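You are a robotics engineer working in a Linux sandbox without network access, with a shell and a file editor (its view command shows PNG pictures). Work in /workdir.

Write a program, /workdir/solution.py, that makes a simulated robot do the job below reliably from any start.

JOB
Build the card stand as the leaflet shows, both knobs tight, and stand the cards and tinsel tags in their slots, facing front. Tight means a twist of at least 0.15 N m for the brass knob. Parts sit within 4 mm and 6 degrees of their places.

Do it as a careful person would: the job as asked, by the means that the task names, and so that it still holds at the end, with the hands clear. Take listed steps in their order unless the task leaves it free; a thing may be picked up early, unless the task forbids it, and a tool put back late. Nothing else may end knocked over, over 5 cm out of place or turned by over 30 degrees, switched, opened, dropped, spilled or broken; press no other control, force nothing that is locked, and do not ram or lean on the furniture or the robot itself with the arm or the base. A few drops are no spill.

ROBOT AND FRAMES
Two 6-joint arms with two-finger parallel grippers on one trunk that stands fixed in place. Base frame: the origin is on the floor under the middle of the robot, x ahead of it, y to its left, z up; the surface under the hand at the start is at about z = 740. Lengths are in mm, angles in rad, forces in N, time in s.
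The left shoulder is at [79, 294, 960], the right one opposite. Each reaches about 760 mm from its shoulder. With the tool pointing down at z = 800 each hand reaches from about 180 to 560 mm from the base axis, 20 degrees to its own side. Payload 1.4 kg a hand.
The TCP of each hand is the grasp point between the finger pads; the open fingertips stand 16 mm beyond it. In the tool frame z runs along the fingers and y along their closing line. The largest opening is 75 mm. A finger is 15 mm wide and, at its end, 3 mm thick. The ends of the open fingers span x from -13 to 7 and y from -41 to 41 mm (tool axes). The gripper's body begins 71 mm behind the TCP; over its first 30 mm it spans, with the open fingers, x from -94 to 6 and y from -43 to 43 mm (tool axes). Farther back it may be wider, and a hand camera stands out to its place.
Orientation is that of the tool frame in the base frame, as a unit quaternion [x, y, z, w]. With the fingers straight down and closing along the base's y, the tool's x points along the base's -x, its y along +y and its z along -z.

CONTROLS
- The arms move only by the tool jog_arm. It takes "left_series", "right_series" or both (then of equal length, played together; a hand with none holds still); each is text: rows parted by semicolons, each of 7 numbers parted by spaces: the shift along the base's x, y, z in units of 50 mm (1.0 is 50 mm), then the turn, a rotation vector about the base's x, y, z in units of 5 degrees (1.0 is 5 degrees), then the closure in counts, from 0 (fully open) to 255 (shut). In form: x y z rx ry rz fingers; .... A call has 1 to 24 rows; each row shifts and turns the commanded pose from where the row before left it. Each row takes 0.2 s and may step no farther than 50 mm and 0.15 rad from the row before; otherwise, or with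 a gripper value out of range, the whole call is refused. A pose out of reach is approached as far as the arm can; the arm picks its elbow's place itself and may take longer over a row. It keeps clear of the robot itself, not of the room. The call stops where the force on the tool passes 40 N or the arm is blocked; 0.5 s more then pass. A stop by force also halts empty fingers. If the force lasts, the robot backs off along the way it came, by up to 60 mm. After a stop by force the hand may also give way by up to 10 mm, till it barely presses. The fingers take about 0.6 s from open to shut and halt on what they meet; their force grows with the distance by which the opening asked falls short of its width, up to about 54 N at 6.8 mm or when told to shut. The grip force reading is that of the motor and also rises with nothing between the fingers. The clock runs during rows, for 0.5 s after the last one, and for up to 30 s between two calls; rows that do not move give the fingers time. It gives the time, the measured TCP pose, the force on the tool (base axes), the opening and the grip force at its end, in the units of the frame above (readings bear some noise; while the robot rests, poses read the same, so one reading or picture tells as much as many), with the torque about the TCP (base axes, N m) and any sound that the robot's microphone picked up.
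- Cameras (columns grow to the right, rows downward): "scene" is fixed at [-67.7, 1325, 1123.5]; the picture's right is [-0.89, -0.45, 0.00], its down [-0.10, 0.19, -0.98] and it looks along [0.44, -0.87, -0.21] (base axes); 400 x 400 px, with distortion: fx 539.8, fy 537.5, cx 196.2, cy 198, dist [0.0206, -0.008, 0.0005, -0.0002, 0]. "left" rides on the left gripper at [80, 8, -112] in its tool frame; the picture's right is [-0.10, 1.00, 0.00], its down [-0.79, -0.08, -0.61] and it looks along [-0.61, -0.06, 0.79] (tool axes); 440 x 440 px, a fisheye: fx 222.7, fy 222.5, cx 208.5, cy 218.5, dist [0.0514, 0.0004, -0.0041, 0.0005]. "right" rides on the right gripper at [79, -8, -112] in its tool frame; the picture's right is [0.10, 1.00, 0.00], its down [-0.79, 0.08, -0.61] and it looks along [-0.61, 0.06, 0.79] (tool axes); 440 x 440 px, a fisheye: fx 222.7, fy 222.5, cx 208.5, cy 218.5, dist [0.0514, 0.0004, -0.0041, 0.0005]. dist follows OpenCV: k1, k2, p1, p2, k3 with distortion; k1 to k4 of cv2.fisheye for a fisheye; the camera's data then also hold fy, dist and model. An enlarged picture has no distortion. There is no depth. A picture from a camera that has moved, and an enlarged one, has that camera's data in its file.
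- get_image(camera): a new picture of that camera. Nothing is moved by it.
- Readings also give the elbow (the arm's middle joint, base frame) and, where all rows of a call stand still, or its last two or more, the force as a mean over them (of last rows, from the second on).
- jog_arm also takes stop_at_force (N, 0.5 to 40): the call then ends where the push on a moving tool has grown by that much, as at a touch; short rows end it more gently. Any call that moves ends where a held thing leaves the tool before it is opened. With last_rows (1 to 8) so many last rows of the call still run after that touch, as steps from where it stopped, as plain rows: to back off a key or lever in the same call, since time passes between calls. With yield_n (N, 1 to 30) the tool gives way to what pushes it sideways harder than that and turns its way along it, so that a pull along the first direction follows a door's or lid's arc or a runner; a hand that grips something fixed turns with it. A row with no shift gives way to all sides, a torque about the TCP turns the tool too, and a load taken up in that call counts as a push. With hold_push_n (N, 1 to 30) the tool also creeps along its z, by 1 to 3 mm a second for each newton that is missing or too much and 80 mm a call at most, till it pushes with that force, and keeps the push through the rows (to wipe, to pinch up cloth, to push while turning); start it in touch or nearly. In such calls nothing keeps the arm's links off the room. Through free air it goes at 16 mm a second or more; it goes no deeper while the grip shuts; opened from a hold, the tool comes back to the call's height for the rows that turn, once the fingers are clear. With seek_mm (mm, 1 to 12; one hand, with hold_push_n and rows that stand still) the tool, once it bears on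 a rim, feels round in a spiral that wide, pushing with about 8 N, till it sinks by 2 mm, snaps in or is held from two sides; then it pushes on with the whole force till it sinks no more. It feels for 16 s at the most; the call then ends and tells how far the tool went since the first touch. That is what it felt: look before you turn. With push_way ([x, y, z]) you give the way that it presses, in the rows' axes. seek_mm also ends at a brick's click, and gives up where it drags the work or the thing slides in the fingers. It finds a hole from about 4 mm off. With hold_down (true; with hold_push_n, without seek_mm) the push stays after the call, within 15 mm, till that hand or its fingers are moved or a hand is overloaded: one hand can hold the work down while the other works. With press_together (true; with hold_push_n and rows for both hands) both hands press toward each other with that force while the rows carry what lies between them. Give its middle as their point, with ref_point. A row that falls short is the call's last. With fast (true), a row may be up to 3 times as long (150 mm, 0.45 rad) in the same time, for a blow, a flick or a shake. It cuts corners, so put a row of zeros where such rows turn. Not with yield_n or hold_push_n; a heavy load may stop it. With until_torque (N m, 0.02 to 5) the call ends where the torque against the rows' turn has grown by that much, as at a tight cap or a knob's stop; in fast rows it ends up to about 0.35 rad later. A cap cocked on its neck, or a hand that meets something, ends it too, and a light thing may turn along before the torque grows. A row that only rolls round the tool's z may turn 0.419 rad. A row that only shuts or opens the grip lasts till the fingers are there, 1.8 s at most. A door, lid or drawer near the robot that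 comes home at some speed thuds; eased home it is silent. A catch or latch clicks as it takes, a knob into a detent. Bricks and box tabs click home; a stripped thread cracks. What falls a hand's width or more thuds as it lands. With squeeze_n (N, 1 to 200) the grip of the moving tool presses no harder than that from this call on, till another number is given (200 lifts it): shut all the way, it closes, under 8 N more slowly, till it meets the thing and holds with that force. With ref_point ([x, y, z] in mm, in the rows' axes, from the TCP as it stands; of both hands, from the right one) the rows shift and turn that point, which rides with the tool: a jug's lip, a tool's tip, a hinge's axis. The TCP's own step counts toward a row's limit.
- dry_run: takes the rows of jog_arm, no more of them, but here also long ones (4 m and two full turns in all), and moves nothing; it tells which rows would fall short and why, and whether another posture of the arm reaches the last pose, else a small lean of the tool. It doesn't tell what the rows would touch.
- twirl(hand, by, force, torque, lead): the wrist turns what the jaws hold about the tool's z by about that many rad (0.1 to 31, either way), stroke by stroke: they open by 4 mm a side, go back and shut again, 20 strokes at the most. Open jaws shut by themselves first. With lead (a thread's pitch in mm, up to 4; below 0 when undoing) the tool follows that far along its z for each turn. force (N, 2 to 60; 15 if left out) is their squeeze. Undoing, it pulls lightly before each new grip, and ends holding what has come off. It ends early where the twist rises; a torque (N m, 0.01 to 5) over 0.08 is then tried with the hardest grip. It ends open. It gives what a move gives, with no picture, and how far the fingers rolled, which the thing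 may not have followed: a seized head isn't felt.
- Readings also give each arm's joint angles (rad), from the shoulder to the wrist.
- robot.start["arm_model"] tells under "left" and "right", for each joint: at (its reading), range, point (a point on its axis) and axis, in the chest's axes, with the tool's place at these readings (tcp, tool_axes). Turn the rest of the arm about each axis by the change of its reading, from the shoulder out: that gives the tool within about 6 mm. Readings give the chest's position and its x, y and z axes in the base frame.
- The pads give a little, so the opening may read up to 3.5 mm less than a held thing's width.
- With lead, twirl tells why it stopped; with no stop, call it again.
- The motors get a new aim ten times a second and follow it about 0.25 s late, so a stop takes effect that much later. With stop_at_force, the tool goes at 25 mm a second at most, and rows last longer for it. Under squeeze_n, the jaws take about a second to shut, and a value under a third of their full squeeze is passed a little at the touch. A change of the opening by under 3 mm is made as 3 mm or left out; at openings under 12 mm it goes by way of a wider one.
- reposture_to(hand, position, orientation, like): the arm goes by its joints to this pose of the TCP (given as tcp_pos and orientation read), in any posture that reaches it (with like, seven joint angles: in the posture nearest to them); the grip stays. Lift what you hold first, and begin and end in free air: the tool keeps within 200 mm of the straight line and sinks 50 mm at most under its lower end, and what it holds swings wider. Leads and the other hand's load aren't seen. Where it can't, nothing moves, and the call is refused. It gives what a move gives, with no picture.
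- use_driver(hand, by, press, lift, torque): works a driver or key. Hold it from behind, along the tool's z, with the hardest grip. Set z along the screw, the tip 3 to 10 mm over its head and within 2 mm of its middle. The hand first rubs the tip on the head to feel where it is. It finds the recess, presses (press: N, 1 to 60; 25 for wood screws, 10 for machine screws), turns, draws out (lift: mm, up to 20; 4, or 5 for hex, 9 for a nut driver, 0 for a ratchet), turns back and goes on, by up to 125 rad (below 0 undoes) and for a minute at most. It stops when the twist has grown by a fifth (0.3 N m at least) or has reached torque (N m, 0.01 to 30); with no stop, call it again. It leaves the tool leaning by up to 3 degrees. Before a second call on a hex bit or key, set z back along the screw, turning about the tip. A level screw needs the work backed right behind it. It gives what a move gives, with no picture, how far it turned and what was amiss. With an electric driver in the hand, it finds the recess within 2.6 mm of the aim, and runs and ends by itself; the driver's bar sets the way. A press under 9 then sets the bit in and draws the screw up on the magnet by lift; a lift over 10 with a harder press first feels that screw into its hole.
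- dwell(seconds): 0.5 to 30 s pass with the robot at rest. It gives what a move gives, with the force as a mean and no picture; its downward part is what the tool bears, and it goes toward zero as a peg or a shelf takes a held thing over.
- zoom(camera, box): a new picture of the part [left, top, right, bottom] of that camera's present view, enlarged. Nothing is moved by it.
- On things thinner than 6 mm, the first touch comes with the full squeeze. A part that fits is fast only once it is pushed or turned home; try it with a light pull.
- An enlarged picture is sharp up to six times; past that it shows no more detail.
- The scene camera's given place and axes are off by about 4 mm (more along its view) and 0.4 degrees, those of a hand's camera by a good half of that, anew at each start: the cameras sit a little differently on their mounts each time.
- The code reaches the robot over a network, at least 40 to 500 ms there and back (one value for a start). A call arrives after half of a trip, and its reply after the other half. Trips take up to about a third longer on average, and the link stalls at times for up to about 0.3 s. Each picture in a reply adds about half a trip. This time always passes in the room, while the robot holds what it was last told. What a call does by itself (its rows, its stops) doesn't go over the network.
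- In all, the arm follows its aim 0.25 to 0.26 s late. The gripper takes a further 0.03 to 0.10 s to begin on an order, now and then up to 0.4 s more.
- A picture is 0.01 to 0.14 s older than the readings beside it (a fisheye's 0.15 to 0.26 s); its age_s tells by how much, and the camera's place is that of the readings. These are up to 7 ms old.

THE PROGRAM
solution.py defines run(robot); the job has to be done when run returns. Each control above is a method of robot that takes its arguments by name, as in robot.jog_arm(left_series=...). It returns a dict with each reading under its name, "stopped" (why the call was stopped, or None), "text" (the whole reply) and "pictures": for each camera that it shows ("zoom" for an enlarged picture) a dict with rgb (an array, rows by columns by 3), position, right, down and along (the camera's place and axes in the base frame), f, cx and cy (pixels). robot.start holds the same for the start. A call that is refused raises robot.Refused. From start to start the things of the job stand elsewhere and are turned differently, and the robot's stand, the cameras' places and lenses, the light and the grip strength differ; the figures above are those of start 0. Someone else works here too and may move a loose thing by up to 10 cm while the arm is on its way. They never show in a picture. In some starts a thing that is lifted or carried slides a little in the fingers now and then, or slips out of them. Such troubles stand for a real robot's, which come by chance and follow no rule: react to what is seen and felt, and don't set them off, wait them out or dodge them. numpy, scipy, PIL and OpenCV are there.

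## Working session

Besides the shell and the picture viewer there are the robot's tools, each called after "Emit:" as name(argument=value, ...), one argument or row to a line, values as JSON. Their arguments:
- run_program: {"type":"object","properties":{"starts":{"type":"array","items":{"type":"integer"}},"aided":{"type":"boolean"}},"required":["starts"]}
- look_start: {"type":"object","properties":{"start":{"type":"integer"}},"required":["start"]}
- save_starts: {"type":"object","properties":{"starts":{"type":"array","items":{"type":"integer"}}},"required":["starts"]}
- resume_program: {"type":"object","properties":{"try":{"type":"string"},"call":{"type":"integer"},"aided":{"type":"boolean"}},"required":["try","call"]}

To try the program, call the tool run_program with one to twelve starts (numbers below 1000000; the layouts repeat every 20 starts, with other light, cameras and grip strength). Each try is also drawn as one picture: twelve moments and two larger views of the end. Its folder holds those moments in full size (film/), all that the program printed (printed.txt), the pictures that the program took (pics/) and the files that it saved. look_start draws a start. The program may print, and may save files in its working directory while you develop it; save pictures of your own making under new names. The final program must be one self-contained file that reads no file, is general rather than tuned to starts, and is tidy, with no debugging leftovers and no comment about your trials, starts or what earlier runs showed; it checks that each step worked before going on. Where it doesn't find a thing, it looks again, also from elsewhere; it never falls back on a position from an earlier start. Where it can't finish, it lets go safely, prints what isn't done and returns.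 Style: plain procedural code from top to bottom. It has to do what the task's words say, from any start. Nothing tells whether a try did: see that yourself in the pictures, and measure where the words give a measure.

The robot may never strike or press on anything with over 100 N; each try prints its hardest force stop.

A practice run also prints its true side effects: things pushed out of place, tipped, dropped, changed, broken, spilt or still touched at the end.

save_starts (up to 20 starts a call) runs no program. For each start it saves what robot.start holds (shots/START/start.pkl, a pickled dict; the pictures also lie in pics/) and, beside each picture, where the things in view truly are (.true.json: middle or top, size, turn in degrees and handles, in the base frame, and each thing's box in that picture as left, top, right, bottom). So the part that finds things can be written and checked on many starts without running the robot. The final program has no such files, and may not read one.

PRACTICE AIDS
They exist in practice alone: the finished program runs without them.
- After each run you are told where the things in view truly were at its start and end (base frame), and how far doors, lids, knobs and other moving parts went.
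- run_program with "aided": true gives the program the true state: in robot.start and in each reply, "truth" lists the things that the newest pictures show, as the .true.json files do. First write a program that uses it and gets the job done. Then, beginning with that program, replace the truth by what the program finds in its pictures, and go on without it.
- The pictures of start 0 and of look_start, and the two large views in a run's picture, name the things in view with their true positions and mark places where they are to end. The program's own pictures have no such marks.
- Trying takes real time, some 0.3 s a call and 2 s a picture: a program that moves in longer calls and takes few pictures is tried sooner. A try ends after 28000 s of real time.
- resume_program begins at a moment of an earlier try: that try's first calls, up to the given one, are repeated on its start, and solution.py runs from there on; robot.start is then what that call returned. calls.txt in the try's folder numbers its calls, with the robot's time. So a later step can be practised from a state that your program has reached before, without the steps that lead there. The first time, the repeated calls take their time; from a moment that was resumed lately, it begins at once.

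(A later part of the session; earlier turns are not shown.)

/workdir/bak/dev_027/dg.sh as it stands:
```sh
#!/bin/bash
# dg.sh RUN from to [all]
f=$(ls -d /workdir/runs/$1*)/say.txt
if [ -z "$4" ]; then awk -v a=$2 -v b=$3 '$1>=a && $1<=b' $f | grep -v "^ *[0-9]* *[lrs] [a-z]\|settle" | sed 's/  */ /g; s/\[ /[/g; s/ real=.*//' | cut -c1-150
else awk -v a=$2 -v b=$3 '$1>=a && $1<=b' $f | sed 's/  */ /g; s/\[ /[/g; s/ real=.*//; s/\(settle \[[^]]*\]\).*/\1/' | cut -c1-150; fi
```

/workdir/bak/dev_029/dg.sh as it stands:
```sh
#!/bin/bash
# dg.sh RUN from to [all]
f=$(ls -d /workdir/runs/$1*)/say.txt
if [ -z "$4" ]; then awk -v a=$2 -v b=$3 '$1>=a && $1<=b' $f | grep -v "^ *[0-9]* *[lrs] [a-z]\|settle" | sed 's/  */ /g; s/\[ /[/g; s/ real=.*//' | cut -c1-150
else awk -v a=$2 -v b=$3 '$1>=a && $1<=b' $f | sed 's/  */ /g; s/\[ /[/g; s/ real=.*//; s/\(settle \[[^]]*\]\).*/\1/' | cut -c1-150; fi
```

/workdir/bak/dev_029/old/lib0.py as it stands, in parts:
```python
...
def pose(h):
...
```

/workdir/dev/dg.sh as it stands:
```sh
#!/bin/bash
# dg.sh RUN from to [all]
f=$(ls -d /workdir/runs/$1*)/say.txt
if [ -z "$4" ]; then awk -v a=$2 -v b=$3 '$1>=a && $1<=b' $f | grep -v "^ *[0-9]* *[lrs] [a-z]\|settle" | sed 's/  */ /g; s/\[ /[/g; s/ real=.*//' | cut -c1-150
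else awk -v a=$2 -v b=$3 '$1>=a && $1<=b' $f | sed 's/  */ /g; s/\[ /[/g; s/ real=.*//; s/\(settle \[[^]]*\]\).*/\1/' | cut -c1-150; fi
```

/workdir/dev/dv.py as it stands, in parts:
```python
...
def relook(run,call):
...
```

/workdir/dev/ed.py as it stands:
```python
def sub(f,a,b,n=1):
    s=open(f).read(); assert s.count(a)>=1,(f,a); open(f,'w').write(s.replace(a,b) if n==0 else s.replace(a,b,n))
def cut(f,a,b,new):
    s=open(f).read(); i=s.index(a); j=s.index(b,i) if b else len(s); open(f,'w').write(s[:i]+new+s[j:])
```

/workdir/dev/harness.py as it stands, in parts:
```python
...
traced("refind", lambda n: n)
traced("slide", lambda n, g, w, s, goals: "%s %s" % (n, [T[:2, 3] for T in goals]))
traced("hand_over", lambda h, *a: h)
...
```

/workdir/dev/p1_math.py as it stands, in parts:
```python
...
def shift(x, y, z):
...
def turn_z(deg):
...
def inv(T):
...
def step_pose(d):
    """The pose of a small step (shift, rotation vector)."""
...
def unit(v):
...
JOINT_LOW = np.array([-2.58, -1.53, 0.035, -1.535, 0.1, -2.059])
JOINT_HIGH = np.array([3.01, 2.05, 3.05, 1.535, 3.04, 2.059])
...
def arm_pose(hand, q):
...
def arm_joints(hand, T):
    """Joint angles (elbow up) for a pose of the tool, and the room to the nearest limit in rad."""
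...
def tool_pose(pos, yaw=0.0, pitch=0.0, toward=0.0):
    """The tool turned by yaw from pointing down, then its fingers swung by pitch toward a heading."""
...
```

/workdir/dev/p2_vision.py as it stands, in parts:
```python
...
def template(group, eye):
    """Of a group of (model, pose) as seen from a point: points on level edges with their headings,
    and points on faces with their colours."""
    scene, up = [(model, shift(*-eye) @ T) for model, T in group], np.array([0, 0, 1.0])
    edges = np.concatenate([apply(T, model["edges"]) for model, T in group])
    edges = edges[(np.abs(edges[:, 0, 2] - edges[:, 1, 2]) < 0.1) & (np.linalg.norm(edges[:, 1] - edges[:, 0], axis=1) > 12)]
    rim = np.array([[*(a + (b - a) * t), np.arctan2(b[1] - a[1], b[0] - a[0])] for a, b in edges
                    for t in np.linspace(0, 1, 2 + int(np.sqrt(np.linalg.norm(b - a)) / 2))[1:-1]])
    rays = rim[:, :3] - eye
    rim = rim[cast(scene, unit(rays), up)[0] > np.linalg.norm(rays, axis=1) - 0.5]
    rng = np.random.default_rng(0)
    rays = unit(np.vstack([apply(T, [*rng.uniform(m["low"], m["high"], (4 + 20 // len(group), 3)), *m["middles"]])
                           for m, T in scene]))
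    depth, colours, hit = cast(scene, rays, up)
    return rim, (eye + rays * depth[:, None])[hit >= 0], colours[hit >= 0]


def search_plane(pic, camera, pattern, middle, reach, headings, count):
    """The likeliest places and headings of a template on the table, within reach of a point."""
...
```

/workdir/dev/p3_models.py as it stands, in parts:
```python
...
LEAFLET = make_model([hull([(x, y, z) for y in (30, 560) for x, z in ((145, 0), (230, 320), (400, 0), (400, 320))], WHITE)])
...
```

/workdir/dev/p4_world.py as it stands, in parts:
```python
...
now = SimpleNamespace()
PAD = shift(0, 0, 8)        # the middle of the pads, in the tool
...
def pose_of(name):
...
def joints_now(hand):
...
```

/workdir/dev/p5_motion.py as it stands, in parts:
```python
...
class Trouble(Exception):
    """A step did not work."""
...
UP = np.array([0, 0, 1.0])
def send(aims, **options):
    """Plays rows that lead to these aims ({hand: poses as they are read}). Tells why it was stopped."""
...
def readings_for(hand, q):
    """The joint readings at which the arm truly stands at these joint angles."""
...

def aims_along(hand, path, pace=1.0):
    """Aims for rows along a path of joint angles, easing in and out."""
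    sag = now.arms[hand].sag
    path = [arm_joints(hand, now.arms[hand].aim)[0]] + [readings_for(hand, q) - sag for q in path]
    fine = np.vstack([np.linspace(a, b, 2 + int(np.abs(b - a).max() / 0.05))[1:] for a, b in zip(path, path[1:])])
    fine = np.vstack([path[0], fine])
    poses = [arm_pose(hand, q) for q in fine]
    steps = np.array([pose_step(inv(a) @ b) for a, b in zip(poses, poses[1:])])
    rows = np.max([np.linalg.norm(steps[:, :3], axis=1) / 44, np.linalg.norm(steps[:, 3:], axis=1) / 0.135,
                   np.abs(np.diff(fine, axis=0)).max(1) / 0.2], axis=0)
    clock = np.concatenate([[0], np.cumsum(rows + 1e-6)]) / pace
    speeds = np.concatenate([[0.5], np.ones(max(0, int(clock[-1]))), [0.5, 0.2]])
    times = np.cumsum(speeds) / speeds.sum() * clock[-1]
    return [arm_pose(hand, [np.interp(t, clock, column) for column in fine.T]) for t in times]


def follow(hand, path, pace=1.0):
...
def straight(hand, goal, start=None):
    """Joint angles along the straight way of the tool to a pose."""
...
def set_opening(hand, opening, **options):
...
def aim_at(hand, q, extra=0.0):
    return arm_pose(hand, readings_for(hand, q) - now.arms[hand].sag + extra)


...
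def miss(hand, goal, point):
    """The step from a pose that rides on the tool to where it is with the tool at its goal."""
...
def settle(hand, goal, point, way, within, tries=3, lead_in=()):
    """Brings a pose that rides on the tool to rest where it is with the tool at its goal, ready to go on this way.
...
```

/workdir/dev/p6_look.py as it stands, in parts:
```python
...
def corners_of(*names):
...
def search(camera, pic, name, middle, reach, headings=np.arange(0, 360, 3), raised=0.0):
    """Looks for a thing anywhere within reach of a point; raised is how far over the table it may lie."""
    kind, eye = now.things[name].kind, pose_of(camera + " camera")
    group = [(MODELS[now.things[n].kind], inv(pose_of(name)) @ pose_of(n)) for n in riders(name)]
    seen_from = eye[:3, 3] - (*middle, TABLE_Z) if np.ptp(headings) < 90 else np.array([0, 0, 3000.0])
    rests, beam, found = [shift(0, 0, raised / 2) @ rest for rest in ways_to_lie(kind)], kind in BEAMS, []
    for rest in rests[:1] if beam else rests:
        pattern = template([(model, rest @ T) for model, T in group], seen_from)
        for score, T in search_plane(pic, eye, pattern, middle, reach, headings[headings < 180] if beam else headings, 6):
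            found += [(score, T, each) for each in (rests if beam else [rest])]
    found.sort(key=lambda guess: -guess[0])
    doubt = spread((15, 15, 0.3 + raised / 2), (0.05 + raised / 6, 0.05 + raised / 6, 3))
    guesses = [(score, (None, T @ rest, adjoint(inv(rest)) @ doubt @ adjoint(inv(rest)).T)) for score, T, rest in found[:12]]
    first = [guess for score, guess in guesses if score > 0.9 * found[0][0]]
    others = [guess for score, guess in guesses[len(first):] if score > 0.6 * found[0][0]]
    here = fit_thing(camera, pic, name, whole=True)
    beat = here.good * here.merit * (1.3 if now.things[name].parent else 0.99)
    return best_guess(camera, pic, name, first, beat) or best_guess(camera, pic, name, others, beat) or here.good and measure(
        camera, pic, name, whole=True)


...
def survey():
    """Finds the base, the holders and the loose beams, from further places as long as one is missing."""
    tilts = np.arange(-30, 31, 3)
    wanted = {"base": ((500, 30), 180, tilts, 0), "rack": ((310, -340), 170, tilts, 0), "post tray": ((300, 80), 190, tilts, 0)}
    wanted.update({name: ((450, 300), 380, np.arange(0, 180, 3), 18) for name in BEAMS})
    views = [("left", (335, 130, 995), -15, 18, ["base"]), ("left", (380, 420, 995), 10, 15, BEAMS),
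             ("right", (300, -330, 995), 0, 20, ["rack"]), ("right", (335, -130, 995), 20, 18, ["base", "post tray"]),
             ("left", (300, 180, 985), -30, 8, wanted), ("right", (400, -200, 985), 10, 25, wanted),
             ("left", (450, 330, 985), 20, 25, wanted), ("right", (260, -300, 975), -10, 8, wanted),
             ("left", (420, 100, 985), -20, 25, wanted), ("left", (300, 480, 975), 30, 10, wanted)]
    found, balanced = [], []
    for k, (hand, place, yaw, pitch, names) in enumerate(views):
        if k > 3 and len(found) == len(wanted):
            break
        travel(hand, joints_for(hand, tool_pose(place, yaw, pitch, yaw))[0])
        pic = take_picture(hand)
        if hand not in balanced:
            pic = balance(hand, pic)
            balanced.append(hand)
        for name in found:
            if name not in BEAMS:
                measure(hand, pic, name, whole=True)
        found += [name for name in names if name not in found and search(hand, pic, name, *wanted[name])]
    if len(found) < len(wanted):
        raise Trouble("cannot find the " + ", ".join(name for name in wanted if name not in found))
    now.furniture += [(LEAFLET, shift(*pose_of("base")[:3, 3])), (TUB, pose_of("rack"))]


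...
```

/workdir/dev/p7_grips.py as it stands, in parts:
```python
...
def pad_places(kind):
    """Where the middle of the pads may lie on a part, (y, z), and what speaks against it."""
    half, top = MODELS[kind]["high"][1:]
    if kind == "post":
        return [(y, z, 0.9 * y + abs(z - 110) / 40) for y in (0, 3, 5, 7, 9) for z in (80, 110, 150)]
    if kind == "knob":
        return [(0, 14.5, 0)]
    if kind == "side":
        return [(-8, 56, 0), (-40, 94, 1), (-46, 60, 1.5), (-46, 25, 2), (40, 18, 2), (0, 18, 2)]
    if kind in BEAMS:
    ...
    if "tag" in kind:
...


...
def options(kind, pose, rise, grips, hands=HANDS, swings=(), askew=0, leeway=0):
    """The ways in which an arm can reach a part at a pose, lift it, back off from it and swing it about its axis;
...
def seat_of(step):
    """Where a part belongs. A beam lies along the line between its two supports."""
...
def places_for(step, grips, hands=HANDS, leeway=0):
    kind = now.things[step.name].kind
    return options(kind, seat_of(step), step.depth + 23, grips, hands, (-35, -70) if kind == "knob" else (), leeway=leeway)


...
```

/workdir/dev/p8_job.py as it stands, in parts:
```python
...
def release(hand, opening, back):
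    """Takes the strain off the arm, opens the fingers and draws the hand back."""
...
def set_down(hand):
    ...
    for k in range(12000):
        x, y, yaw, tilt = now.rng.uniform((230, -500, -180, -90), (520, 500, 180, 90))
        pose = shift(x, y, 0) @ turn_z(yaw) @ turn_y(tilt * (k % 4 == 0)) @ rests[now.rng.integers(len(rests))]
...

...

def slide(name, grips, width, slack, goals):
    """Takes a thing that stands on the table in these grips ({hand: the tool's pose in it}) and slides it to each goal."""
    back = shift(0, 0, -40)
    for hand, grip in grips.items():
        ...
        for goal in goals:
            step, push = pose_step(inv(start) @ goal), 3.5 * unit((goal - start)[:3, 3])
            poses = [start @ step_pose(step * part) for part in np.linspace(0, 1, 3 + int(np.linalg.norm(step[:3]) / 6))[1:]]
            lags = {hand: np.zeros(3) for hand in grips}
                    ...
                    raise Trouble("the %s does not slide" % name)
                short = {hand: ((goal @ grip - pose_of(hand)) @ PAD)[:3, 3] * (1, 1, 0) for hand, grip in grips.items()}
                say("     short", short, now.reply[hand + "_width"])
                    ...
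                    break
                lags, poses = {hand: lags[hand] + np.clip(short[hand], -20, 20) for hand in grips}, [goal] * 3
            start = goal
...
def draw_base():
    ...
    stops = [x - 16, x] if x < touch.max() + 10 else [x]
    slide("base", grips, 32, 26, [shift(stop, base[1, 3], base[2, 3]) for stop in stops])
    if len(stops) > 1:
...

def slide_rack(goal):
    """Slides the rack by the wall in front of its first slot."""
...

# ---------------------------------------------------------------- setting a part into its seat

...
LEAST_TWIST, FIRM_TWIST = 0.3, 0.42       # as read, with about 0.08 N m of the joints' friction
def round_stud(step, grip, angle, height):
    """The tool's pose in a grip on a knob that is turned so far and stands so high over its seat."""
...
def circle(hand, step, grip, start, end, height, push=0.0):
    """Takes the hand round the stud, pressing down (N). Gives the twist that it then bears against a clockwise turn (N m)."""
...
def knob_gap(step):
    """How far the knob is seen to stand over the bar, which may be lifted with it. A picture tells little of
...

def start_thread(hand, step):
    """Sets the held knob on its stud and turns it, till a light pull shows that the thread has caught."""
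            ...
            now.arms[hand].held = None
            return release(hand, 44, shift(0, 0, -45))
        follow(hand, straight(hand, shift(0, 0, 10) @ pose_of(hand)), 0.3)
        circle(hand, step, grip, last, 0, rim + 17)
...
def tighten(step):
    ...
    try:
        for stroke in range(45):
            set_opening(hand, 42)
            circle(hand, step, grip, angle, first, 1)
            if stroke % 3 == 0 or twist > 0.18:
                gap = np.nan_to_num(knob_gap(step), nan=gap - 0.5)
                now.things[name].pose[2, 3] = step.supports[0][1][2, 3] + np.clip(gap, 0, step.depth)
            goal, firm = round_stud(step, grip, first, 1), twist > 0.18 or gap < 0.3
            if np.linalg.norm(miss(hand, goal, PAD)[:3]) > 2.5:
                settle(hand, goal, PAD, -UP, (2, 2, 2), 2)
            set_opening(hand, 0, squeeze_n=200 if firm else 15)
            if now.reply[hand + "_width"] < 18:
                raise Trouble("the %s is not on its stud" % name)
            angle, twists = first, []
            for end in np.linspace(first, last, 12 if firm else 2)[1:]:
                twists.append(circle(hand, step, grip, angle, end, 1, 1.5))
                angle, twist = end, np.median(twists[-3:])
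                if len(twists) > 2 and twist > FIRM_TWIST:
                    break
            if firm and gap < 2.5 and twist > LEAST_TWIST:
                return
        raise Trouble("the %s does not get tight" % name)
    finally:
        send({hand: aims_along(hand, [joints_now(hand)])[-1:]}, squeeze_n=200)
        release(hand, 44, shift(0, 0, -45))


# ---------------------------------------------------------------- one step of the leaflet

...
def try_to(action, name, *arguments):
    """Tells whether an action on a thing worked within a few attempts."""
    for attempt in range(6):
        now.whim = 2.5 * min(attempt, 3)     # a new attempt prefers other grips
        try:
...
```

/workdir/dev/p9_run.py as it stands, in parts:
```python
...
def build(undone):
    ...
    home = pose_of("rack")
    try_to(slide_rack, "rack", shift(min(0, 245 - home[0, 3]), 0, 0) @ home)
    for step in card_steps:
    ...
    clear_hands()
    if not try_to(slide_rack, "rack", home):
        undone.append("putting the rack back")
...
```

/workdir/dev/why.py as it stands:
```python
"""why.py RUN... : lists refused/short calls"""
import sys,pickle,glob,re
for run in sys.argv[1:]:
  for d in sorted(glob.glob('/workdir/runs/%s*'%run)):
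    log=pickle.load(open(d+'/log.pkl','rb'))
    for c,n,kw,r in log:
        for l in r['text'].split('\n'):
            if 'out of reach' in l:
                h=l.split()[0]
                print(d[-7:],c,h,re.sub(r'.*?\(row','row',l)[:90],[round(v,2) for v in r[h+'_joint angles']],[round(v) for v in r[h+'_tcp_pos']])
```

```bash
cd /workdir/dev; cat > /tmp/e.py <<'E'
exec(open('/workdir/dev/ed.py').read())
sub('p2_vision.py','''    edges = edges[(np.abs(edges[:, 0, 2] - edges[:, 1, 2]) < 0.1) & (np.linalg.norm(edges[:, 1] - edges[:, 0], axis=1) > 12)]
''','''    lengths = np.linalg.norm(edges[:, 1] - edges[:, 0], axis=1)
    edges = edges[(np.abs(edges[:, 0, 2] - edges[:, 1, 2]) < 0.1) & (lengths > min(12, lengths.max() / 4))]
''')
sub('p6_look.py','''        for score, T in search_plane(pic, eye, pattern, middle, reach, headings[headings < 180] if beam else headings, 6):
''','''        turns = headings[headings < 180] if beam else headings[::120 if rest[2, 2] > 0.9 else 10] if kind == "knob" else headings
        for score, T in search_plane(pic, eye, pattern, middle, reach, turns, 6):
''')
sub('p6_look.py','''    now.furniture += [(LEAFLET''','''    now.table_front = min(corners_of("rack", "post tray")[:, 0])
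    now.furniture += [(LEAFLET''')
sub('p7_grips.py','''    return options(kind, seat_of(step), step.depth + 23, grips, hands, (-35, -70) if kind == "knob" else (), leeway=leeway)''',
'''    if kind == "knob":
        return options(kind, seat_of(step) @ shift(0, 0, 5), step.depth + 18, grips, hands, (-35, -70), leeway=leeway)
    return options(kind, seat_of(step), step.depth + 23, grips, hands, leeway=leeway)''')
sub('p8_job.py','now.rng.uniform((230, -500, -180, -90), (520, 500, 180, 90))','now.rng.uniform((max(240, now.table_front + 20), -500, -180, -90), (560, 500, 180, 90))')
cut('p8_job.py','def slide(name','''    back = shift(0, 0, -40)''','''def slide(name, grips, width, slack, goals, lift=0):
    """Takes a thing that stands on the table in these grips ({hand: the tool's pose in it}) and slides it to each goal,
    raising the held end a little (mm)."""
''')
sub('p8_job.py','''3.5 * unit((goal - start)[:3, 3])
            poses = [start @ step_pose(step * part) for''','''3.5 * unit((goal - start)[:3, 3]) + 0.7 * lift * UP
            poses = [shift(0, 0, lift) @ start @ step_pose(step * part) for''')
sub('p8_job.py','''((goal @ grip - pose_of(hand)) @ PAD)[:3, 3] * (1, 1, 0) for''','''((poses[-1] @ grip - pose_of(hand)) @ PAD)[:3, 3] * (1, 1, lift > 0) for''')
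sub('p8_job.py','''np.clip(short[hand], -20, 20) for hand in grips}, [goal] * 3''','''np.clip(short[hand], -20, 20) for hand in grips}, poses[-1:] * 3''')
sub('p8_job.py','''    slide("base", grips, 32, 26, [shift(stop, base[1, 3], base[2, 3]) for stop in stops])''',
'''    turn = turn_z(np.interp(x, (475, 500), (0, 4)) * np.sign(-10 - base[1, 3]))      # this eases the wrist at the top bar
    slide("base", grips, 32, 26, [shift(stop, base[1, 3], base[2, 3]) @ turn for stop in stops])''')
cut('p8_job.py','def slide_rack','''# ---------------------------------------------------------------- setting a part''','''def slide_rack(goal, lift=0):
    """Slides the rack by the wall between the two slots that held the sides."""
    if np.linalg.norm((goal - pose_of("rack"))[:2, 3]) > 15:
        slide("rack", {"right": shift(40, 38, 19) @ tool_pose((0, 0, 0), -90) @ inv(PAD)}, 70, 5, [goal], lift)


''')
sub('p9_run.py','''shift(min(0, 245 - home[0, 3]), 0, 0) @ home)''','''shift(min(0, 235 - home[0, 3]), 0, 0) @ home)''')
sub('p9_run.py','''try_to(slide_rack, "rack", home):''','''try_to(slide_rack, "rack", home, 6):         # lifted, since its front may hang over the table's edge''')
sub('p5_motion.py','''    path = [arm_joints(hand, now.arms[hand].aim)[0]] + [readings_for(hand, q) - sag for q in path]
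''','''    path = [arm_joints(hand, now.arms[hand].aim)[0]] + [within_limits(readings_for(hand, q) - sag) for q in path]
''')
sub('p5_motion.py','''arm_pose(hand, readings_for(hand, q) - now.arms[hand].sag + extra)''','''arm_pose(hand, within_limits(readings_for(hand, q) - now.arms[hand].sag + extra))''')
sub('p5_motion.py','''def aims_along(''','''def within_limits(q):
    return np.clip(q, JOINT_LOW + 0.01, JOINT_HIGH - 0.01)


def aims_along(''')
sub('p8_job.py','''def start_thread(''','''def leave_knob(hand, step, angle, height):
    """Opens the fingers, circles back to where the wrist has room, and draws the hand off."""
    send({hand: aims_along(hand, [joints_now(hand)])[-1:]}, squeeze_n=200)
    set_opening(hand, 44)
    circle(hand, step, step.grip, angle, 0, height)
    follow(hand, straight(hand, pose_of(hand) @ shift(0, 0, -45)), 0.4)


def start_thread(''')
sub('p8_job.py','''            return release(hand, 44, shift(0, 0, -45))
''','''            return leave_knob(hand, step, last, rim - 2)
''')
cut('p8_job.py','''    try:
        for stroke in range(45):''','''# ---------------------------------------------------------------- one step''','''    try:
        for stroke in range(45):
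            set_opening(hand, 42)
            circle(hand, step, grip, angle, first, 1)
            angle = first
            if stroke % 3 == 0 or twist > 0.18:
                gap = np.nan_to_num(knob_gap(step), nan=gap - 0.5)
                now.things[name].pose[2, 3] = step.supports[0][1][2, 3] + np.clip(gap, 0, step.depth)
            goal, firm, twists = round_stud(step, grip, first, 1), twist > 0.18 or gap < 0.3, []
            if np.linalg.norm(miss(hand, goal, PAD)[:3]) > 2.5:
                settle(hand, goal, PAD, -UP, (2, 2, 2), 2)
            set_opening(hand, 0, squeeze_n=200 if firm else 15)
            if now.reply[hand + "_width"] < 18:
                raise Trouble("the %s is not on its stud" % name)
            for end in np.linspace(first, last, 12 if firm else 5 if gap < 1.8 else 2)[1:]:
                twists.append(circle(hand, step, grip, angle, end, 1, 1.5))
                angle, twist = end, np.median(twists[-3:]) if firm else twists[-1]
                if (len(twists) > 2 and twist > FIRM_TWIST) if firm else twist > 0.18:
                    break
            if firm and gap < 2.5 and twist > LEAST_TWIST:
                return
        raise Trouble("the %s does not get tight" % name)
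    finally:
        leave_knob(hand, step, angle, 1)


''')
sub('p8_job.py','''    for attempt in range(6):
        now.whim''','''    for attempt in range(8):
        now.whim''')
E
python3 /tmp/e.py; sed -n '/^def slide(/,/^def slide_rack/p' p8_job.py | head -12; cat > /tmp/q.py <<'E'
exec(open('/workdir/dev/dv.py').read())
for run,c in (("030_start41",643),("030_start48",573),("030_start49",641),("030_start59",563)):
    camera,pic=relook(run,c); p=pose_of("knob 1")[:3,3]; t=time.time()
    now.things["knob 1"].pose=shift(40,30,0)@now.things["knob 1"].pose
    f=search(camera,pic,"knob 1",p[:2]+(40,30),130,raised=18)
    print(run,p.round(),f and 'm%.2f w%.0f c%.2f'%(f.matched,f.weight,f.colour),pose_of("knob 1")[:3,3].round(),pose_of("knob 1")[:3,2].round(2),'%.1fs'%(time.time()-t))
E
python3 /tmp/q.py
```

```text
def slide(name, grips, width, slack, goals, lift=0):
    """Takes a thing that stands on the table in these grips ({hand: the tool's pose in it}) and slides it to each goal,
    raising the held end a little (mm)."""
    back = shift(0, 0, -40)
    for hand, grip in grips.items():
        now.arms[hand].opening = width + slack
        travel(hand, joints_for(hand, pose_of(name) @ grip @ back)[0], alone=len(grips) > 1 and hand == HANDS[1])
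        if not measure(hand, take_picture(hand), name, whole=True).good:
            raise Trouble("the %s is not where it was" % name)
    start = pose_of(name)
    try:
        for hand, grip in grips.items():
030_start41 [ 360. -131.  740.] False [ 400. -101.  740.] [0. 0. 1.] 0.4s
030_start48 [312. -99. 743.] m0.83 w22 c0.65 [ 308. -103.  743.] [-0.02  0.02  1.  ] 0.2s
030_start49 [322.  -0. 742.] m0.95 w19 c0.66 [322.  -3. 742.] [ 0. -0.  1.] 0.2s
030_start59 [304. 179. 740.] m0.86 w14 c0.67 [300. 180. 737.] [-0.01 -0.02  1.  ] 0.2s
```

```bash
cd /workdir/dev; python3 mk.py; cp -r /workdir/dev /workdir/bak/dev_031
```

```text
2327 lines
```

Emit:
run_program(
  starts=[60,61,62,69,73,74],
)

```text
start 60: the program ran to its end; ended at 2022 s after 836 calls; force stops 0; side effects: none; picture: runs/032_start60/film.png
truly, at the start (base frame, mm): stand base middle [522.0, 12.0, 768.0], turned -99.0 degrees; stepped side middle [323.0, -377.0, 804.0], turned -93.0 degrees; stepped side middle [403.0, -382.0, 804.0], turned -93.0 degrees; red rail middle [466.0, 295.0, 770.0], turned -1.0 degrees; green rail middle [444.0, 491.0, 759.0], turned 40.0 degrees; blue rail middle [346.0, 83.0, 773.0], turned -101.0 degrees; post middle [298.0, 29.0, 753.0], turned 170.0 degrees; post middle [342.0, 28.0, 753.0], turned -176.0 degrees; top bar middle [467.0, 347.0, 767.0], turned -1.0 degrees; tinsel tag middle [350.0, -255.0, 795.0], turned -93.0 degrees; tinsel tag middle [393.0, -258.0, 795.0], turned -93.0 degrees; tinsel tag middle [479.0, -263.0, 795.0], turned -93.0 degrees; tinsel tag middle [565.0, -268.0, 795.0], turned -93.0 degrees; tinsel tag middle [307.0, -253.0, 795.0], turned -93.0 degrees; tinsel tag middle [436.0, -260.0,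 795.0], turned -93.0 degrees; tinsel tag middle [522.0, -265.0, 795.0], turned -93.0 degrees
truly, at the end (base frame, mm): stand base middle [467.0, 11.0, 768.0], turned -91.0 degrees; stepped side middle [451.0, 129.0, 806.0], turned -1.0 degrees; stepped side middle [447.0, -107.0, 806.0], turned -1.0 degrees; red rail middle [409.0, 11.0, 787.0], turned -91.0 degrees; green rail middle [448.0, 11.0, 825.0], turned -91.0 degrees; blue rail middle [489.0, 11.0, 863.0], turned -91.0 degrees; post middle [535.0, 158.0, 865.0], turned -93.0 degrees; post middle [530.0, -138.0, 865.0], turned -3.0 degrees; top bar middle [533.0, 10.0, 946.0], turned -91.0 degrees; tinsel tag middle [350.0, -255.0, 795.0], turned -93.0 degrees; tinsel tag middle [393.0, -258.0, 795.0], turned -93.0 degrees; tinsel tag middle [479.0, -263.0, 795.0], turned -93.0 degrees; tinsel tag middle [565.0, -268.0, 795.0], turned -93.0 degrees; tinsel tag middle [307.0, -253.0, 795.0], turned -93.0 degrees; tinsel tag middle [436.0, -260.0, 795.0], turned -93.0 degrees; tinsel tag middle [522.0, -265.0, 795.0], turned -93.0 degrees
post 1: the post 1 does not go in
post 1: the post 1 does not go in
ay(" ", name, show(*a))
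                   ~~~~^^^^
TypeError: <lambda>() takes 5 positional arguments but 6 were given

start 61: the program ran to its end; ended at 1651 s after 714 calls; force stops 0; side effects: none; picture: runs/032_start61/film.png
truly, at the start (base frame, mm): stand base middle [553.0, -62.0, 768.0], turned -93.0 degrees; stepped side middle [394.0, -438.0, 804.0], turned -91.0 degrees; stepped side middle [474.0, -439.0, 804.0], turned -91.0 degrees; red rail middle [503.0, 249.0, 770.0], turned -1.0 degrees; green rail middle [546.0, 427.0, 753.0], turned -16.0 degrees; blue rail middle [538.0, 132.0, 751.0], turned -4.0 degrees; post middle [341.0, 10.0, 753.0], turned 89.0 degrees; post middle [385.0, 9.0, 753.0], turned 89.0 degrees; top bar middle [504.0, 301.0, 767.0], turned -1.0 degrees; tinsel tag middle [416.0, -315.0, 795.0], turned -91.0 degrees; tinsel tag middle [459.0, -316.0, 795.0], turned -91.0 degrees; tinsel tag middle [545.0, -318.0, 795.0], turned -91.0 degrees; tinsel tag middle [631.0, -319.0, 795.0], turned -91.0 degrees; tinsel tag middle [373.0, -315.0, 795.0], turned -91.0 degrees; tinsel tag middle [502.0, -317.0, 795.0], turned -91.0 degrees; tinsel tag middle [588.0, -318.0, 795.0], turned -91.0 degrees
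truly, at the end (base frame, mm): stand base middle [483.0, -65.0, 768.0], turned -89.0 degrees; stepped side middle [463.0, 53.0, 806.0], turned 1.0 degrees; stepped side middle [466.0, -183.0, 806.0], turned 1.0 degrees; red rail middle [425.0, -66.0, 787.0], turned -89.0 degrees; green rail middle [464.0, -66.0, 825.0], turned -89.0 degrees; blue rail middle [504.0, -65.0, 863.0], turned -89.0 degrees; post middle [548.0, 84.0, 865.0], turned -91.0 degrees; post middle [550.0, -212.0, 865.0], turned 178.0 degrees; top bar middle [550.0, -65.0, 946.0], turned -90.0 degrees; tinsel tag middle [416.0, -315.0, 795.0], turned -91.0 degrees; tinsel tag middle [459.0, -316.0, 795.0], turned -91.0 degrees; tinsel tag middle [545.0, -318.0, 795.0], turned -91.0 degrees; tinsel tag middle [631.0, -319.0, 795.0], turned -91.0 degrees; tinsel tag middle [373.0, -315.0, 795.0], turned -91.0 degrees; tinsel tag middle [502.0, -317.0, 795.0], turned -91.0 degrees; tinsel tag middle [588.0, -318.0, 795.0], turned -91.0 degrees
blue rail: no grip on the blue rail
post 1: the post 1 does not go in
ay(" ", name, show(*a))
                   ~~~~^^^^
TypeError: <lambda>() takes 5 positional arguments but 6 were given

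start 62: the program ran to its end; ended at 2349 s after 1133 calls; force stops 0; side effects: none; picture: runs/032_start62/film.png
truly, at the start (base frame, mm): stand base middle [552.0, -75.0, 768.0], turned -93.0 degrees; stepped side middle [393.0, -438.0, 804.0], turned -90.0 degrees; stepped side middle [473.0, -438.0, 804.0], turned -90.0 degrees; red rail middle [520.0, 253.0, 770.0], turned 11.0 degrees; green rail middle [493.0, 442.0, 759.0], turned 159.0 degrees; blue rail middle [530.0, 202.0, 770.0], turned 11.0 degrees; post middle [357.0, 4.0, 753.0], turned 95.0 degrees; post middle [401.0, 8.0, 753.0], turned 95.0 degrees; top bar middle [510.0, 304.0, 767.0], turned 11.0 degrees; tinsel tag middle [413.0, -315.0, 795.0], turned -90.0 degrees; tinsel tag middle [456.0, -315.0, 795.0], turned -90.0 degrees; tinsel tag middle [542.0, -315.0, 795.0], turned -90.0 degrees; tinsel tag middle [628.0, -315.0, 795.0], turned -90.0 degrees; tinsel tag middle [370.0, -315.0, 795.0], turned -90.0 degrees; tinsel tag middle [499.0, -315.0, 795.0], turned -90.0 degrees; tinsel tag middle [585.0, -315.0, 795.0], turned -90.0 degrees
truly, at the end (base frame, mm): stand base middle [493.0, -76.0, 768.0], turned -89.0 degrees; stepped side middle [472.0, 41.0, 806.0], turned 1.0 degrees; stepped side middle [479.0, -195.0, 806.0], turned 1.0 degrees; red rail middle [436.0, -78.0, 787.0], turned -88.0 degrees; green rail middle [475.0, -77.0, 825.0], turned 92.0 degrees; blue rail middle [515.0, -77.0, 863.0], turned -88.0 degrees; post middle [556.0, 73.0, 865.0], turned -90.0 degrees; post middle [563.0, -223.0, 865.0], turned 179.0 degrees; top bar middle [560.0, -75.0, 946.0], turned -89.0 degrees; tinsel tag middle [413.0, -315.0, 795.0], turned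 -90.0 degrees; tinsel tag middle [456.0, -315.0, 795.0], turned -90.0 degrees; tinsel tag middle [542.0, -315.0, 795.0], turned -90.0 degrees; tinsel tag middle [628.0, -315.0, 795.0], turned -90.0 degrees; tinsel tag middle [370.0, -315.0, 795.0], turned -90.0 degrees; tinsel tag middle [499.0, -315.0, 795.0], turned -90.0 degrees; tinsel tag middle [585.0, -315.0, 795.0], turned -90.0 degrees
knob 0: the knob 0 does not catch the thread
knob 0: the knob 0 does not catch the thread
knob 0: the knob 0 does not catch the thread
knob 0: a pose is out of reach
ay(" ", name, show(*a))
                   ~~~~^^^^
TypeError: <lambda>() takes 5 positional arguments but 6 were given

start 69: the program ran to its end; ended at 1367 s after 661 calls; force stops 0; side effects: none; picture: runs/032_start69/film.png
truly, at the start (base frame, mm): stand base middle [436.0, 119.0, 768.0], turned -86.0 degrees; stepped side middle [243.0, -280.0, 804.0], turned -90.0 degrees; stepped side middle [323.0, -280.0, 804.0], turned -90.0 degrees; red rail middle [378.0, 399.0, 770.0], turned 0.0 degrees; green rail middle [393.0, 564.0, 753.0], turned 1.0 degrees; blue rail middle [378.0, 347.0, 770.0], turned 0.0 degrees; post middle [209.0, 163.0, 753.0], turned 88.0 degrees; post middle [253.0, 161.0, 753.0], turned 88.0 degrees; top bar middle [378.0, 451.0, 767.0], turned 0.0 degrees; tinsel tag middle [264.0, -157.0, 795.0], turned -90.0 degrees; tinsel tag middle [306.0, -157.0, 795.0], turned -90.0 degrees; tinsel tag middle [392.0, -157.0, 795.0], turned -90.0 degrees; tinsel tag middle [478.0, -157.0, 795.0], turned -90.0 degrees; tinsel tag middle [220.0, -157.0, 795.0], turned -90.0 degrees; tinsel tag middle [350.0, -157.0, 795.0], turned -90.0 degrees; tinsel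 tag middle [435.0, -157.0, 795.0], turned -90.0 degrees
truly, at the end (base frame, mm): stand base middle [435.0, 119.0, 768.0], turned -86.0 degrees; stepped side middle [409.0, 236.0, 806.0], turned 4.0 degrees; stepped side middle [426.0, 0.0, 806.0], turned 4.0 degrees; red rail middle [377.0, 115.0, 787.0], turned -86.0 degrees; green rail middle [417.0, 118.0, 825.0], turned -86.0 degrees; blue rail middle [457.0, 120.0, 863.0], turned -86.0 degrees; post middle [490.0, 272.0, 865.0], turned 93.0 degrees; post middle [513.0, -23.0, 865.0], turned -88.0 degrees; top bar middle [501.0, 124.0, 946.0], turned -86.0 degrees; tinsel tag middle [264.0, -157.0, 795.0], turned -90.0 degrees; tinsel tag middle [306.0, -157.0, 795.0], turned -90.0 degrees; tinsel tag middle [392.0, -157.0, 795.0], turned -90.0 degrees; tinsel tag middle [478.0, -157.0, 795.0], turned -90.0 degrees; tinsel tag middle [220.0, -157.0, 795.0], turned -90.0 degrees; tinsel tag middle [350.0, -157.0, 795.0], turned -90.0 degrees; tinsel tag middle [435.0, -157.0, 795.0], turned -90.0 degrees
green rail: the green rail is not where it was
knob 1: a pose is out of reach
ay(" ", name, show(*a))
                   ~~~~^^^^
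TypeError: <lambda>() takes 5 positional arguments but 6 were given

start 73: the program ran to its end; ended at 1529 s after 739 calls; force stops 0; side effects: none; picture: runs/032_start73/film.png
truly, at the start (base frame, mm): stand base middle [428.0, 97.0, 768.0], turned -92.0 degrees; stepped side middle [250.0, -283.0, 804.0], turned -93.0 degrees; stepped side middle [330.0, -287.0, 804.0], turned -93.0 degrees; red rail middle [370.0, 388.0, 770.0], turned 0.0 degrees; green rail middle [387.0, 560.0, 759.0], turned -20.0 degrees; blue rail middle [369.0, 336.0, 770.0], turned 0.0 degrees; post middle [231.0, 151.0, 753.0], turned 86.0 degrees; post middle [274.0, 148.0, 753.0], turned 86.0 degrees; top bar middle [370.0, 440.0, 767.0], turned 0.0 degrees; tinsel tag middle [277.0, -161.0, 795.0], turned -93.0 degrees; tinsel tag middle [320.0, -164.0, 795.0], turned -93.0 degrees; tinsel tag middle [406.0, -168.0, 795.0], turned -93.0 degrees; tinsel tag middle [492.0, -173.0, 795.0], turned -93.0 degrees; tinsel tag middle [234.0, -159.0, 795.0], turned -93.0 degrees; tinsel tag middle [363.0, -166.0, 795.0], turned -93.0 degrees; tinsel tag middle [449.0, -171.0, 795.0], turned -93.0 degrees
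truly, at the end (base frame, mm): stand base middle [428.0, 97.0, 768.0], turned -92.0 degrees; stepped side middle [415.0, 216.0, 806.0], turned -2.0 degrees; stepped side middle [406.0, -20.0, 806.0], turned -3.0 degrees; red rail middle [370.0, 100.0, 787.0], turned -92.0 degrees; green rail middle [410.0, 98.0, 825.0], turned -92.0 degrees; blue rail middle [450.0, 96.0, 863.0], turned -92.0 degrees; post middle [501.0, 242.0, 865.0], turned -94.0 degrees; post middle [488.0, -54.0, 865.0], turned -94.0 degrees; top bar middle [495.0, 93.0, 946.0], turned -93.0 degrees; tinsel tag middle [277.0, -161.0, 795.0], turned -93.0 degrees; tinsel tag middle [320.0, -164.0, 795.0], turned -93.0 degrees; tinsel tag middle [406.0, -168.0, 795.0], turned -93.0 degrees; tinsel tag middle [492.0, -173.0, 795.0], turned -93.0 degrees; tinsel tag middle [234.0, -159.0, 795.0], turned -93.0 degrees; tinsel tag middle [363.0, -166.0, 795.0], turned -93.0 degrees; tinsel tag middle [449.0, -171.0, 795.0], turned -93.0 degrees
side 0: the left hand did not shut on what it should
bar: the bar does not go in
ay(" ", name, show(*a))
                   ~~~~^^^^
TypeError: <lambda>() takes 5 positional arguments but 6 were given

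start 74: the program ran to its end; ended at 1481 s after 767 calls; force stops 0; side effects: none; picture: runs/032_start74/film.png
truly, at the start (base frame, mm): stand base middle [596.0, -41.0, 768.0], turned -93.0 degrees; stepped side middle [393.0, -436.0, 804.0], turned -89.0 degrees; stepped side middle [473.0, -435.0, 804.0], turned -89.0 degrees; red rail middle [539.0, 252.0, 770.0], turned 2.0 degrees; green rail middle [519.0, 386.0, 765.0], turned 21.0 degrees; blue rail middle [541.0, 200.0, 770.0], turned 2.0 degrees; post middle [375.0, 15.0, 753.0], turned 95.0 degrees; post middle [419.0, 19.0, 753.0], turned 95.0 degrees; top bar middle [537.0, 304.0, 767.0], turned 2.0 degrees; tinsel tag middle [412.0, -312.0, 795.0], turned -89.0 degrees; tinsel tag middle [455.0, -312.0, 795.0], turned -89.0 degrees; tinsel tag middle [541.0, -311.0, 795.0], turned -89.0 degrees; tinsel tag middle [626.0, -310.0, 795.0], turned -89.0 degrees; tinsel tag middle [369.0, -313.0, 795.0], turned -89.0 degrees; tinsel tag middle [498.0, -312.0, 795.0], turned -89.0 degrees; tinsel tag middle [584.0, -311.0, 795.0], turned -89.0 degrees
truly, at the end (base frame, mm): stand base middle [584.0, -45.0, 768.0], turned -86.0 degrees; stepped side middle [558.0, 71.0, 806.0], turned 4.0 degrees; stepped side middle [574.0, -164.0, 806.0], turned 4.0 degrees; red rail middle [526.0, -49.0, 787.0], turned -86.0 degrees; green rail middle [566.0, -47.0, 825.0], turned -86.0 degrees; blue rail middle [606.0, -44.0, 863.0], turned -86.0 degrees; post middle [640.0, 107.0, 865.0], turned 4.0 degrees; post middle [660.0, -188.0, 865.0], turned -176.0 degrees; top bar middle [649.0, -40.0, 946.0], turned -86.0 degrees; tinsel tag middle [412.0, -312.0, 795.0], turned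 -89.0 degrees; tinsel tag middle [454.0, -312.0, 795.0], turned -89.0 degrees; tinsel tag middle [540.0, -311.0, 795.0], turned -89.0 degrees; tinsel tag middle [626.0, -310.0, 795.0], turned -89.0 degrees; tinsel tag middle [368.0, -313.0, 795.0], turned -89.0 degrees; tinsel tag middle [498.0, -312.0, 795.0], turned -89.0 degrees; tinsel tag middle [583.0, -311.0, 795.0], turned -89.0 degrees
side 0: the place for the side 0 is not seen
side 0: cannot find the base
side 0: cannot find the base
side 0: cannot find the base
side 0: cannot find the base
side 0: cannot find the base
side 0: cannot find the base
post 0: the post 0 does not sit right
post 0: the place for the post 0 is not seen
knob 0: no way to place the knob 0
knob 0: no way to place the knob 0
knob 0: the knob 0 is not where it was
knob 0: the knob 0 is not on its stud
knob 0: no grip on the knob 0
knob 0: no grip on the knob 0
knob 0: no grip on the knob 0
knob 0: no grip on the knob 0
Not done: knob 0, knob 1, winter card, navy card, yellow card, tag 0, tag 3, tag 5, tag 1, tag 2, tag 4, tag 6
```

```bash
cd /workdir/dev; sed -i 's/lambda n, g, w, s, goals:/lambda n, g, w, s, goals, *a:/' harness.py; ./dg.sh 032_start74 13 70 all | grep -v settle | cut -c1-110 | head -70
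```

```text
 14 l base m0.81 w39.0 c0.78 [-2.2 -11.3 13.1 | -0.9 -0.6 0.3] 
 16 r base m0.86 w50.8 c0.86 [2.4 -2.2 1.6 | 0.1 -0.3 -0.5] 
 23 short {'left': array([-8.2, 1.9, -0. ]), 'right': array([-5.5, -0.6, 0. ])} 32.0
 24 short {'left': array([0.3, 1.4, -0. ]), 'right': array([-0.3, -0.7, 0. ])} 32.0
 25 short {'left': array([-11.3, -2. , -0. ]), 'right': array([-11.2, 2.8, -0. ])} 32.0
 26 short {'left': array([-9.7, 0.3, -0. ]), 'right': array([-9.7, 0.6, -0. ])} 32.0
 27 short {'left': array([-7.1, 1.9, -0. ]), 'right': array([-6.5, 0.6, -0. ])} 32.0
 28 short {'left': array([-2.1, 2.2, -0. ]), 'right': array([-0.6, 0.5, -0. ])} 32.0
 34 refind base
 36 r base m0.90 w80.4 c0.86 [-0.9 1.0 1.0 | 0.3 0.2 0.2] 
 36 refind post tray
 38 r base m0.47 w35.0 c0.76 [1.7 -6.6 1.1 | 0.1 -0.2 -0.7] 
 38 r post tray m0.41 w43.9 c0.73 [8.5 2.1 4.0 | 1.5 -0.1 -0.6] BAD
 38 == do_step side 0 t=61
 40 r rack m0.89 w176.2 c0.75 [-1.1 -4.8 -0.2 | -0.3 -0.0 0.1] 
 40 r side 0 m0.99 w32.4 c0.90 [-0.3 -0.1 0.3 | -0.0 -0.0 -0.1] 
 40 close_on right side 0 pad [0. -8. 56.] z [0. -0.5 -0.9]
 44 == insert right side 0 t=76
 48 r base m0.26 w63.2 c0.74 [-0.3 -1.6 -0.9 | -0.1 0.1 0.3] BAD
 48 r side 0 m0.88 w35.9 c0.68 [0.7 -0.8 0.1 | -0.2 -0.8 1.0] 
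 49 l base m0.25 w60.3 c0.72 [-2.6 -6.2 4.6 | 0.3 0.1 -0.3] BAD
 49 l side 0 m0.84 w30.4 c0.88 [-9.1 7.2 4.8 | 0.7 1.1 -0.0] 
 49 TROUBLE side 0 the place for the side 0 is not seen
 50 r side 0 m0.89 w35.7 c0.67 [0.2 -0.7 -0.3 | -0.2 -0.2 0.1] 
 50 refind base
 51 l base m0.29 w41.6 c0.78 [3.0 -2.6 -3.2 | 0.7 0.0 0.7] BAD
 53 l base m0.47 w43.2 c0.78 [-20.9 -2.4 -2.1 | -0.1 0.3 -0.6] 
 55 l base m0.42 w39.8 c0.78 [-0.7 2.8 1.3 | -0.2 0.2 -1.2] BAD
 57 l base m0.42 w57.0 c0.73 [-1.3 7.6 -3.8 | 0.2 0.1 -0.3] BAD
 57 TROUBLE side 0 cannot find the base
 58 r side 0 m0.91 w35.8 c0.67 [0.1 -0.1 -0.1 | -0.1 -0.1 0.1] 
 58 refind base
 59 l base m0.35 w61.1 c0.77 [-4.9 -3.1 1.5 | -0.1 -0.1 0.8] BAD
 61 l base m0.40 w57.8 c0.76 [-4.7 11.6 -3.8 | 0.1 0.4 0.5] BAD
 63 l base m0.48 w51.1 c0.75 [-4.2 -3.7 -1.0 | 0.0 -0.2 0.4] 
 63 l base m0.46 w50.8 c0.75 [0.2 -0.6 -0.4 | -0.1 -0.2 -0.1] 
 65 l base m0.36 w51.4 c0.71 [2.0 0.1 1.6 | -0.3 0.1 1.3] BAD
 65 TROUBLE side 0 cannot find the base
 66 r side 0 m0.91 w36.3 c0.66 [0.1 -0.0 -0.0 | 0.0 -0.1 0.1] 
 66 refind base
 67 l base m0.46 w58.5 c0.73 [1.8 2.3 2.5 | -0.2 -0.2 -1.0] 
 69 l base m0.39 w52.9 c0.67 [-0.1 -1.7 -0.0 | -0.0 0.1 0.2] BAD
```

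```bash
cd /workdir/dev; K=0.75 python3 lk.py 032_start74 4 36:base 38:base,post_tray 49:base 51:base 53:base 55:base 57:base 61:base >/dev/null; ./dg.sh 032_start74 70 125 all | grep "base\|==" | cut -c1-80 | tail -12
```

```text
 90 refind base
 91 l base m0.28 w41.8 c0.74 [-18.0 -12.4 -1.7 | 0.5 -0.2 0.7] BAD
 93 l base m0.45 w60.9 c0.79 [-4.4 0.4 -1.4 | 0.2 0.0 0.4] BAD
 95 l base m0.37 w46.0 c0.72 [-24.6 26.2 -0.1 | -0.1 -0.1 5.1] BAD
 97 l base m0.43 w56.0 c0.77 [-3.6 -15.1 0.2 | -0.1 -0.2 -1.9] BAD
 97 TROUBLE side 0 cannot find the base
 98 refind base
 99 l base m0.30 w60.5 c0.78 [-22.3 -17.5 -0.1 | -0.1 -0.0 1.9] BAD
 99 == do_step side 0 t=155
 120 == insert right side 0 t=208
 124 r base m0.83 w22.9 c0.78 [0.1 3.4 1.1 | 0.2 -0.1 0.2] 
 125 l base m0.90 w54.8 c0.84 [-6.1 -0.7 -0.2 | 0.2 0.6 -0.2] 
```

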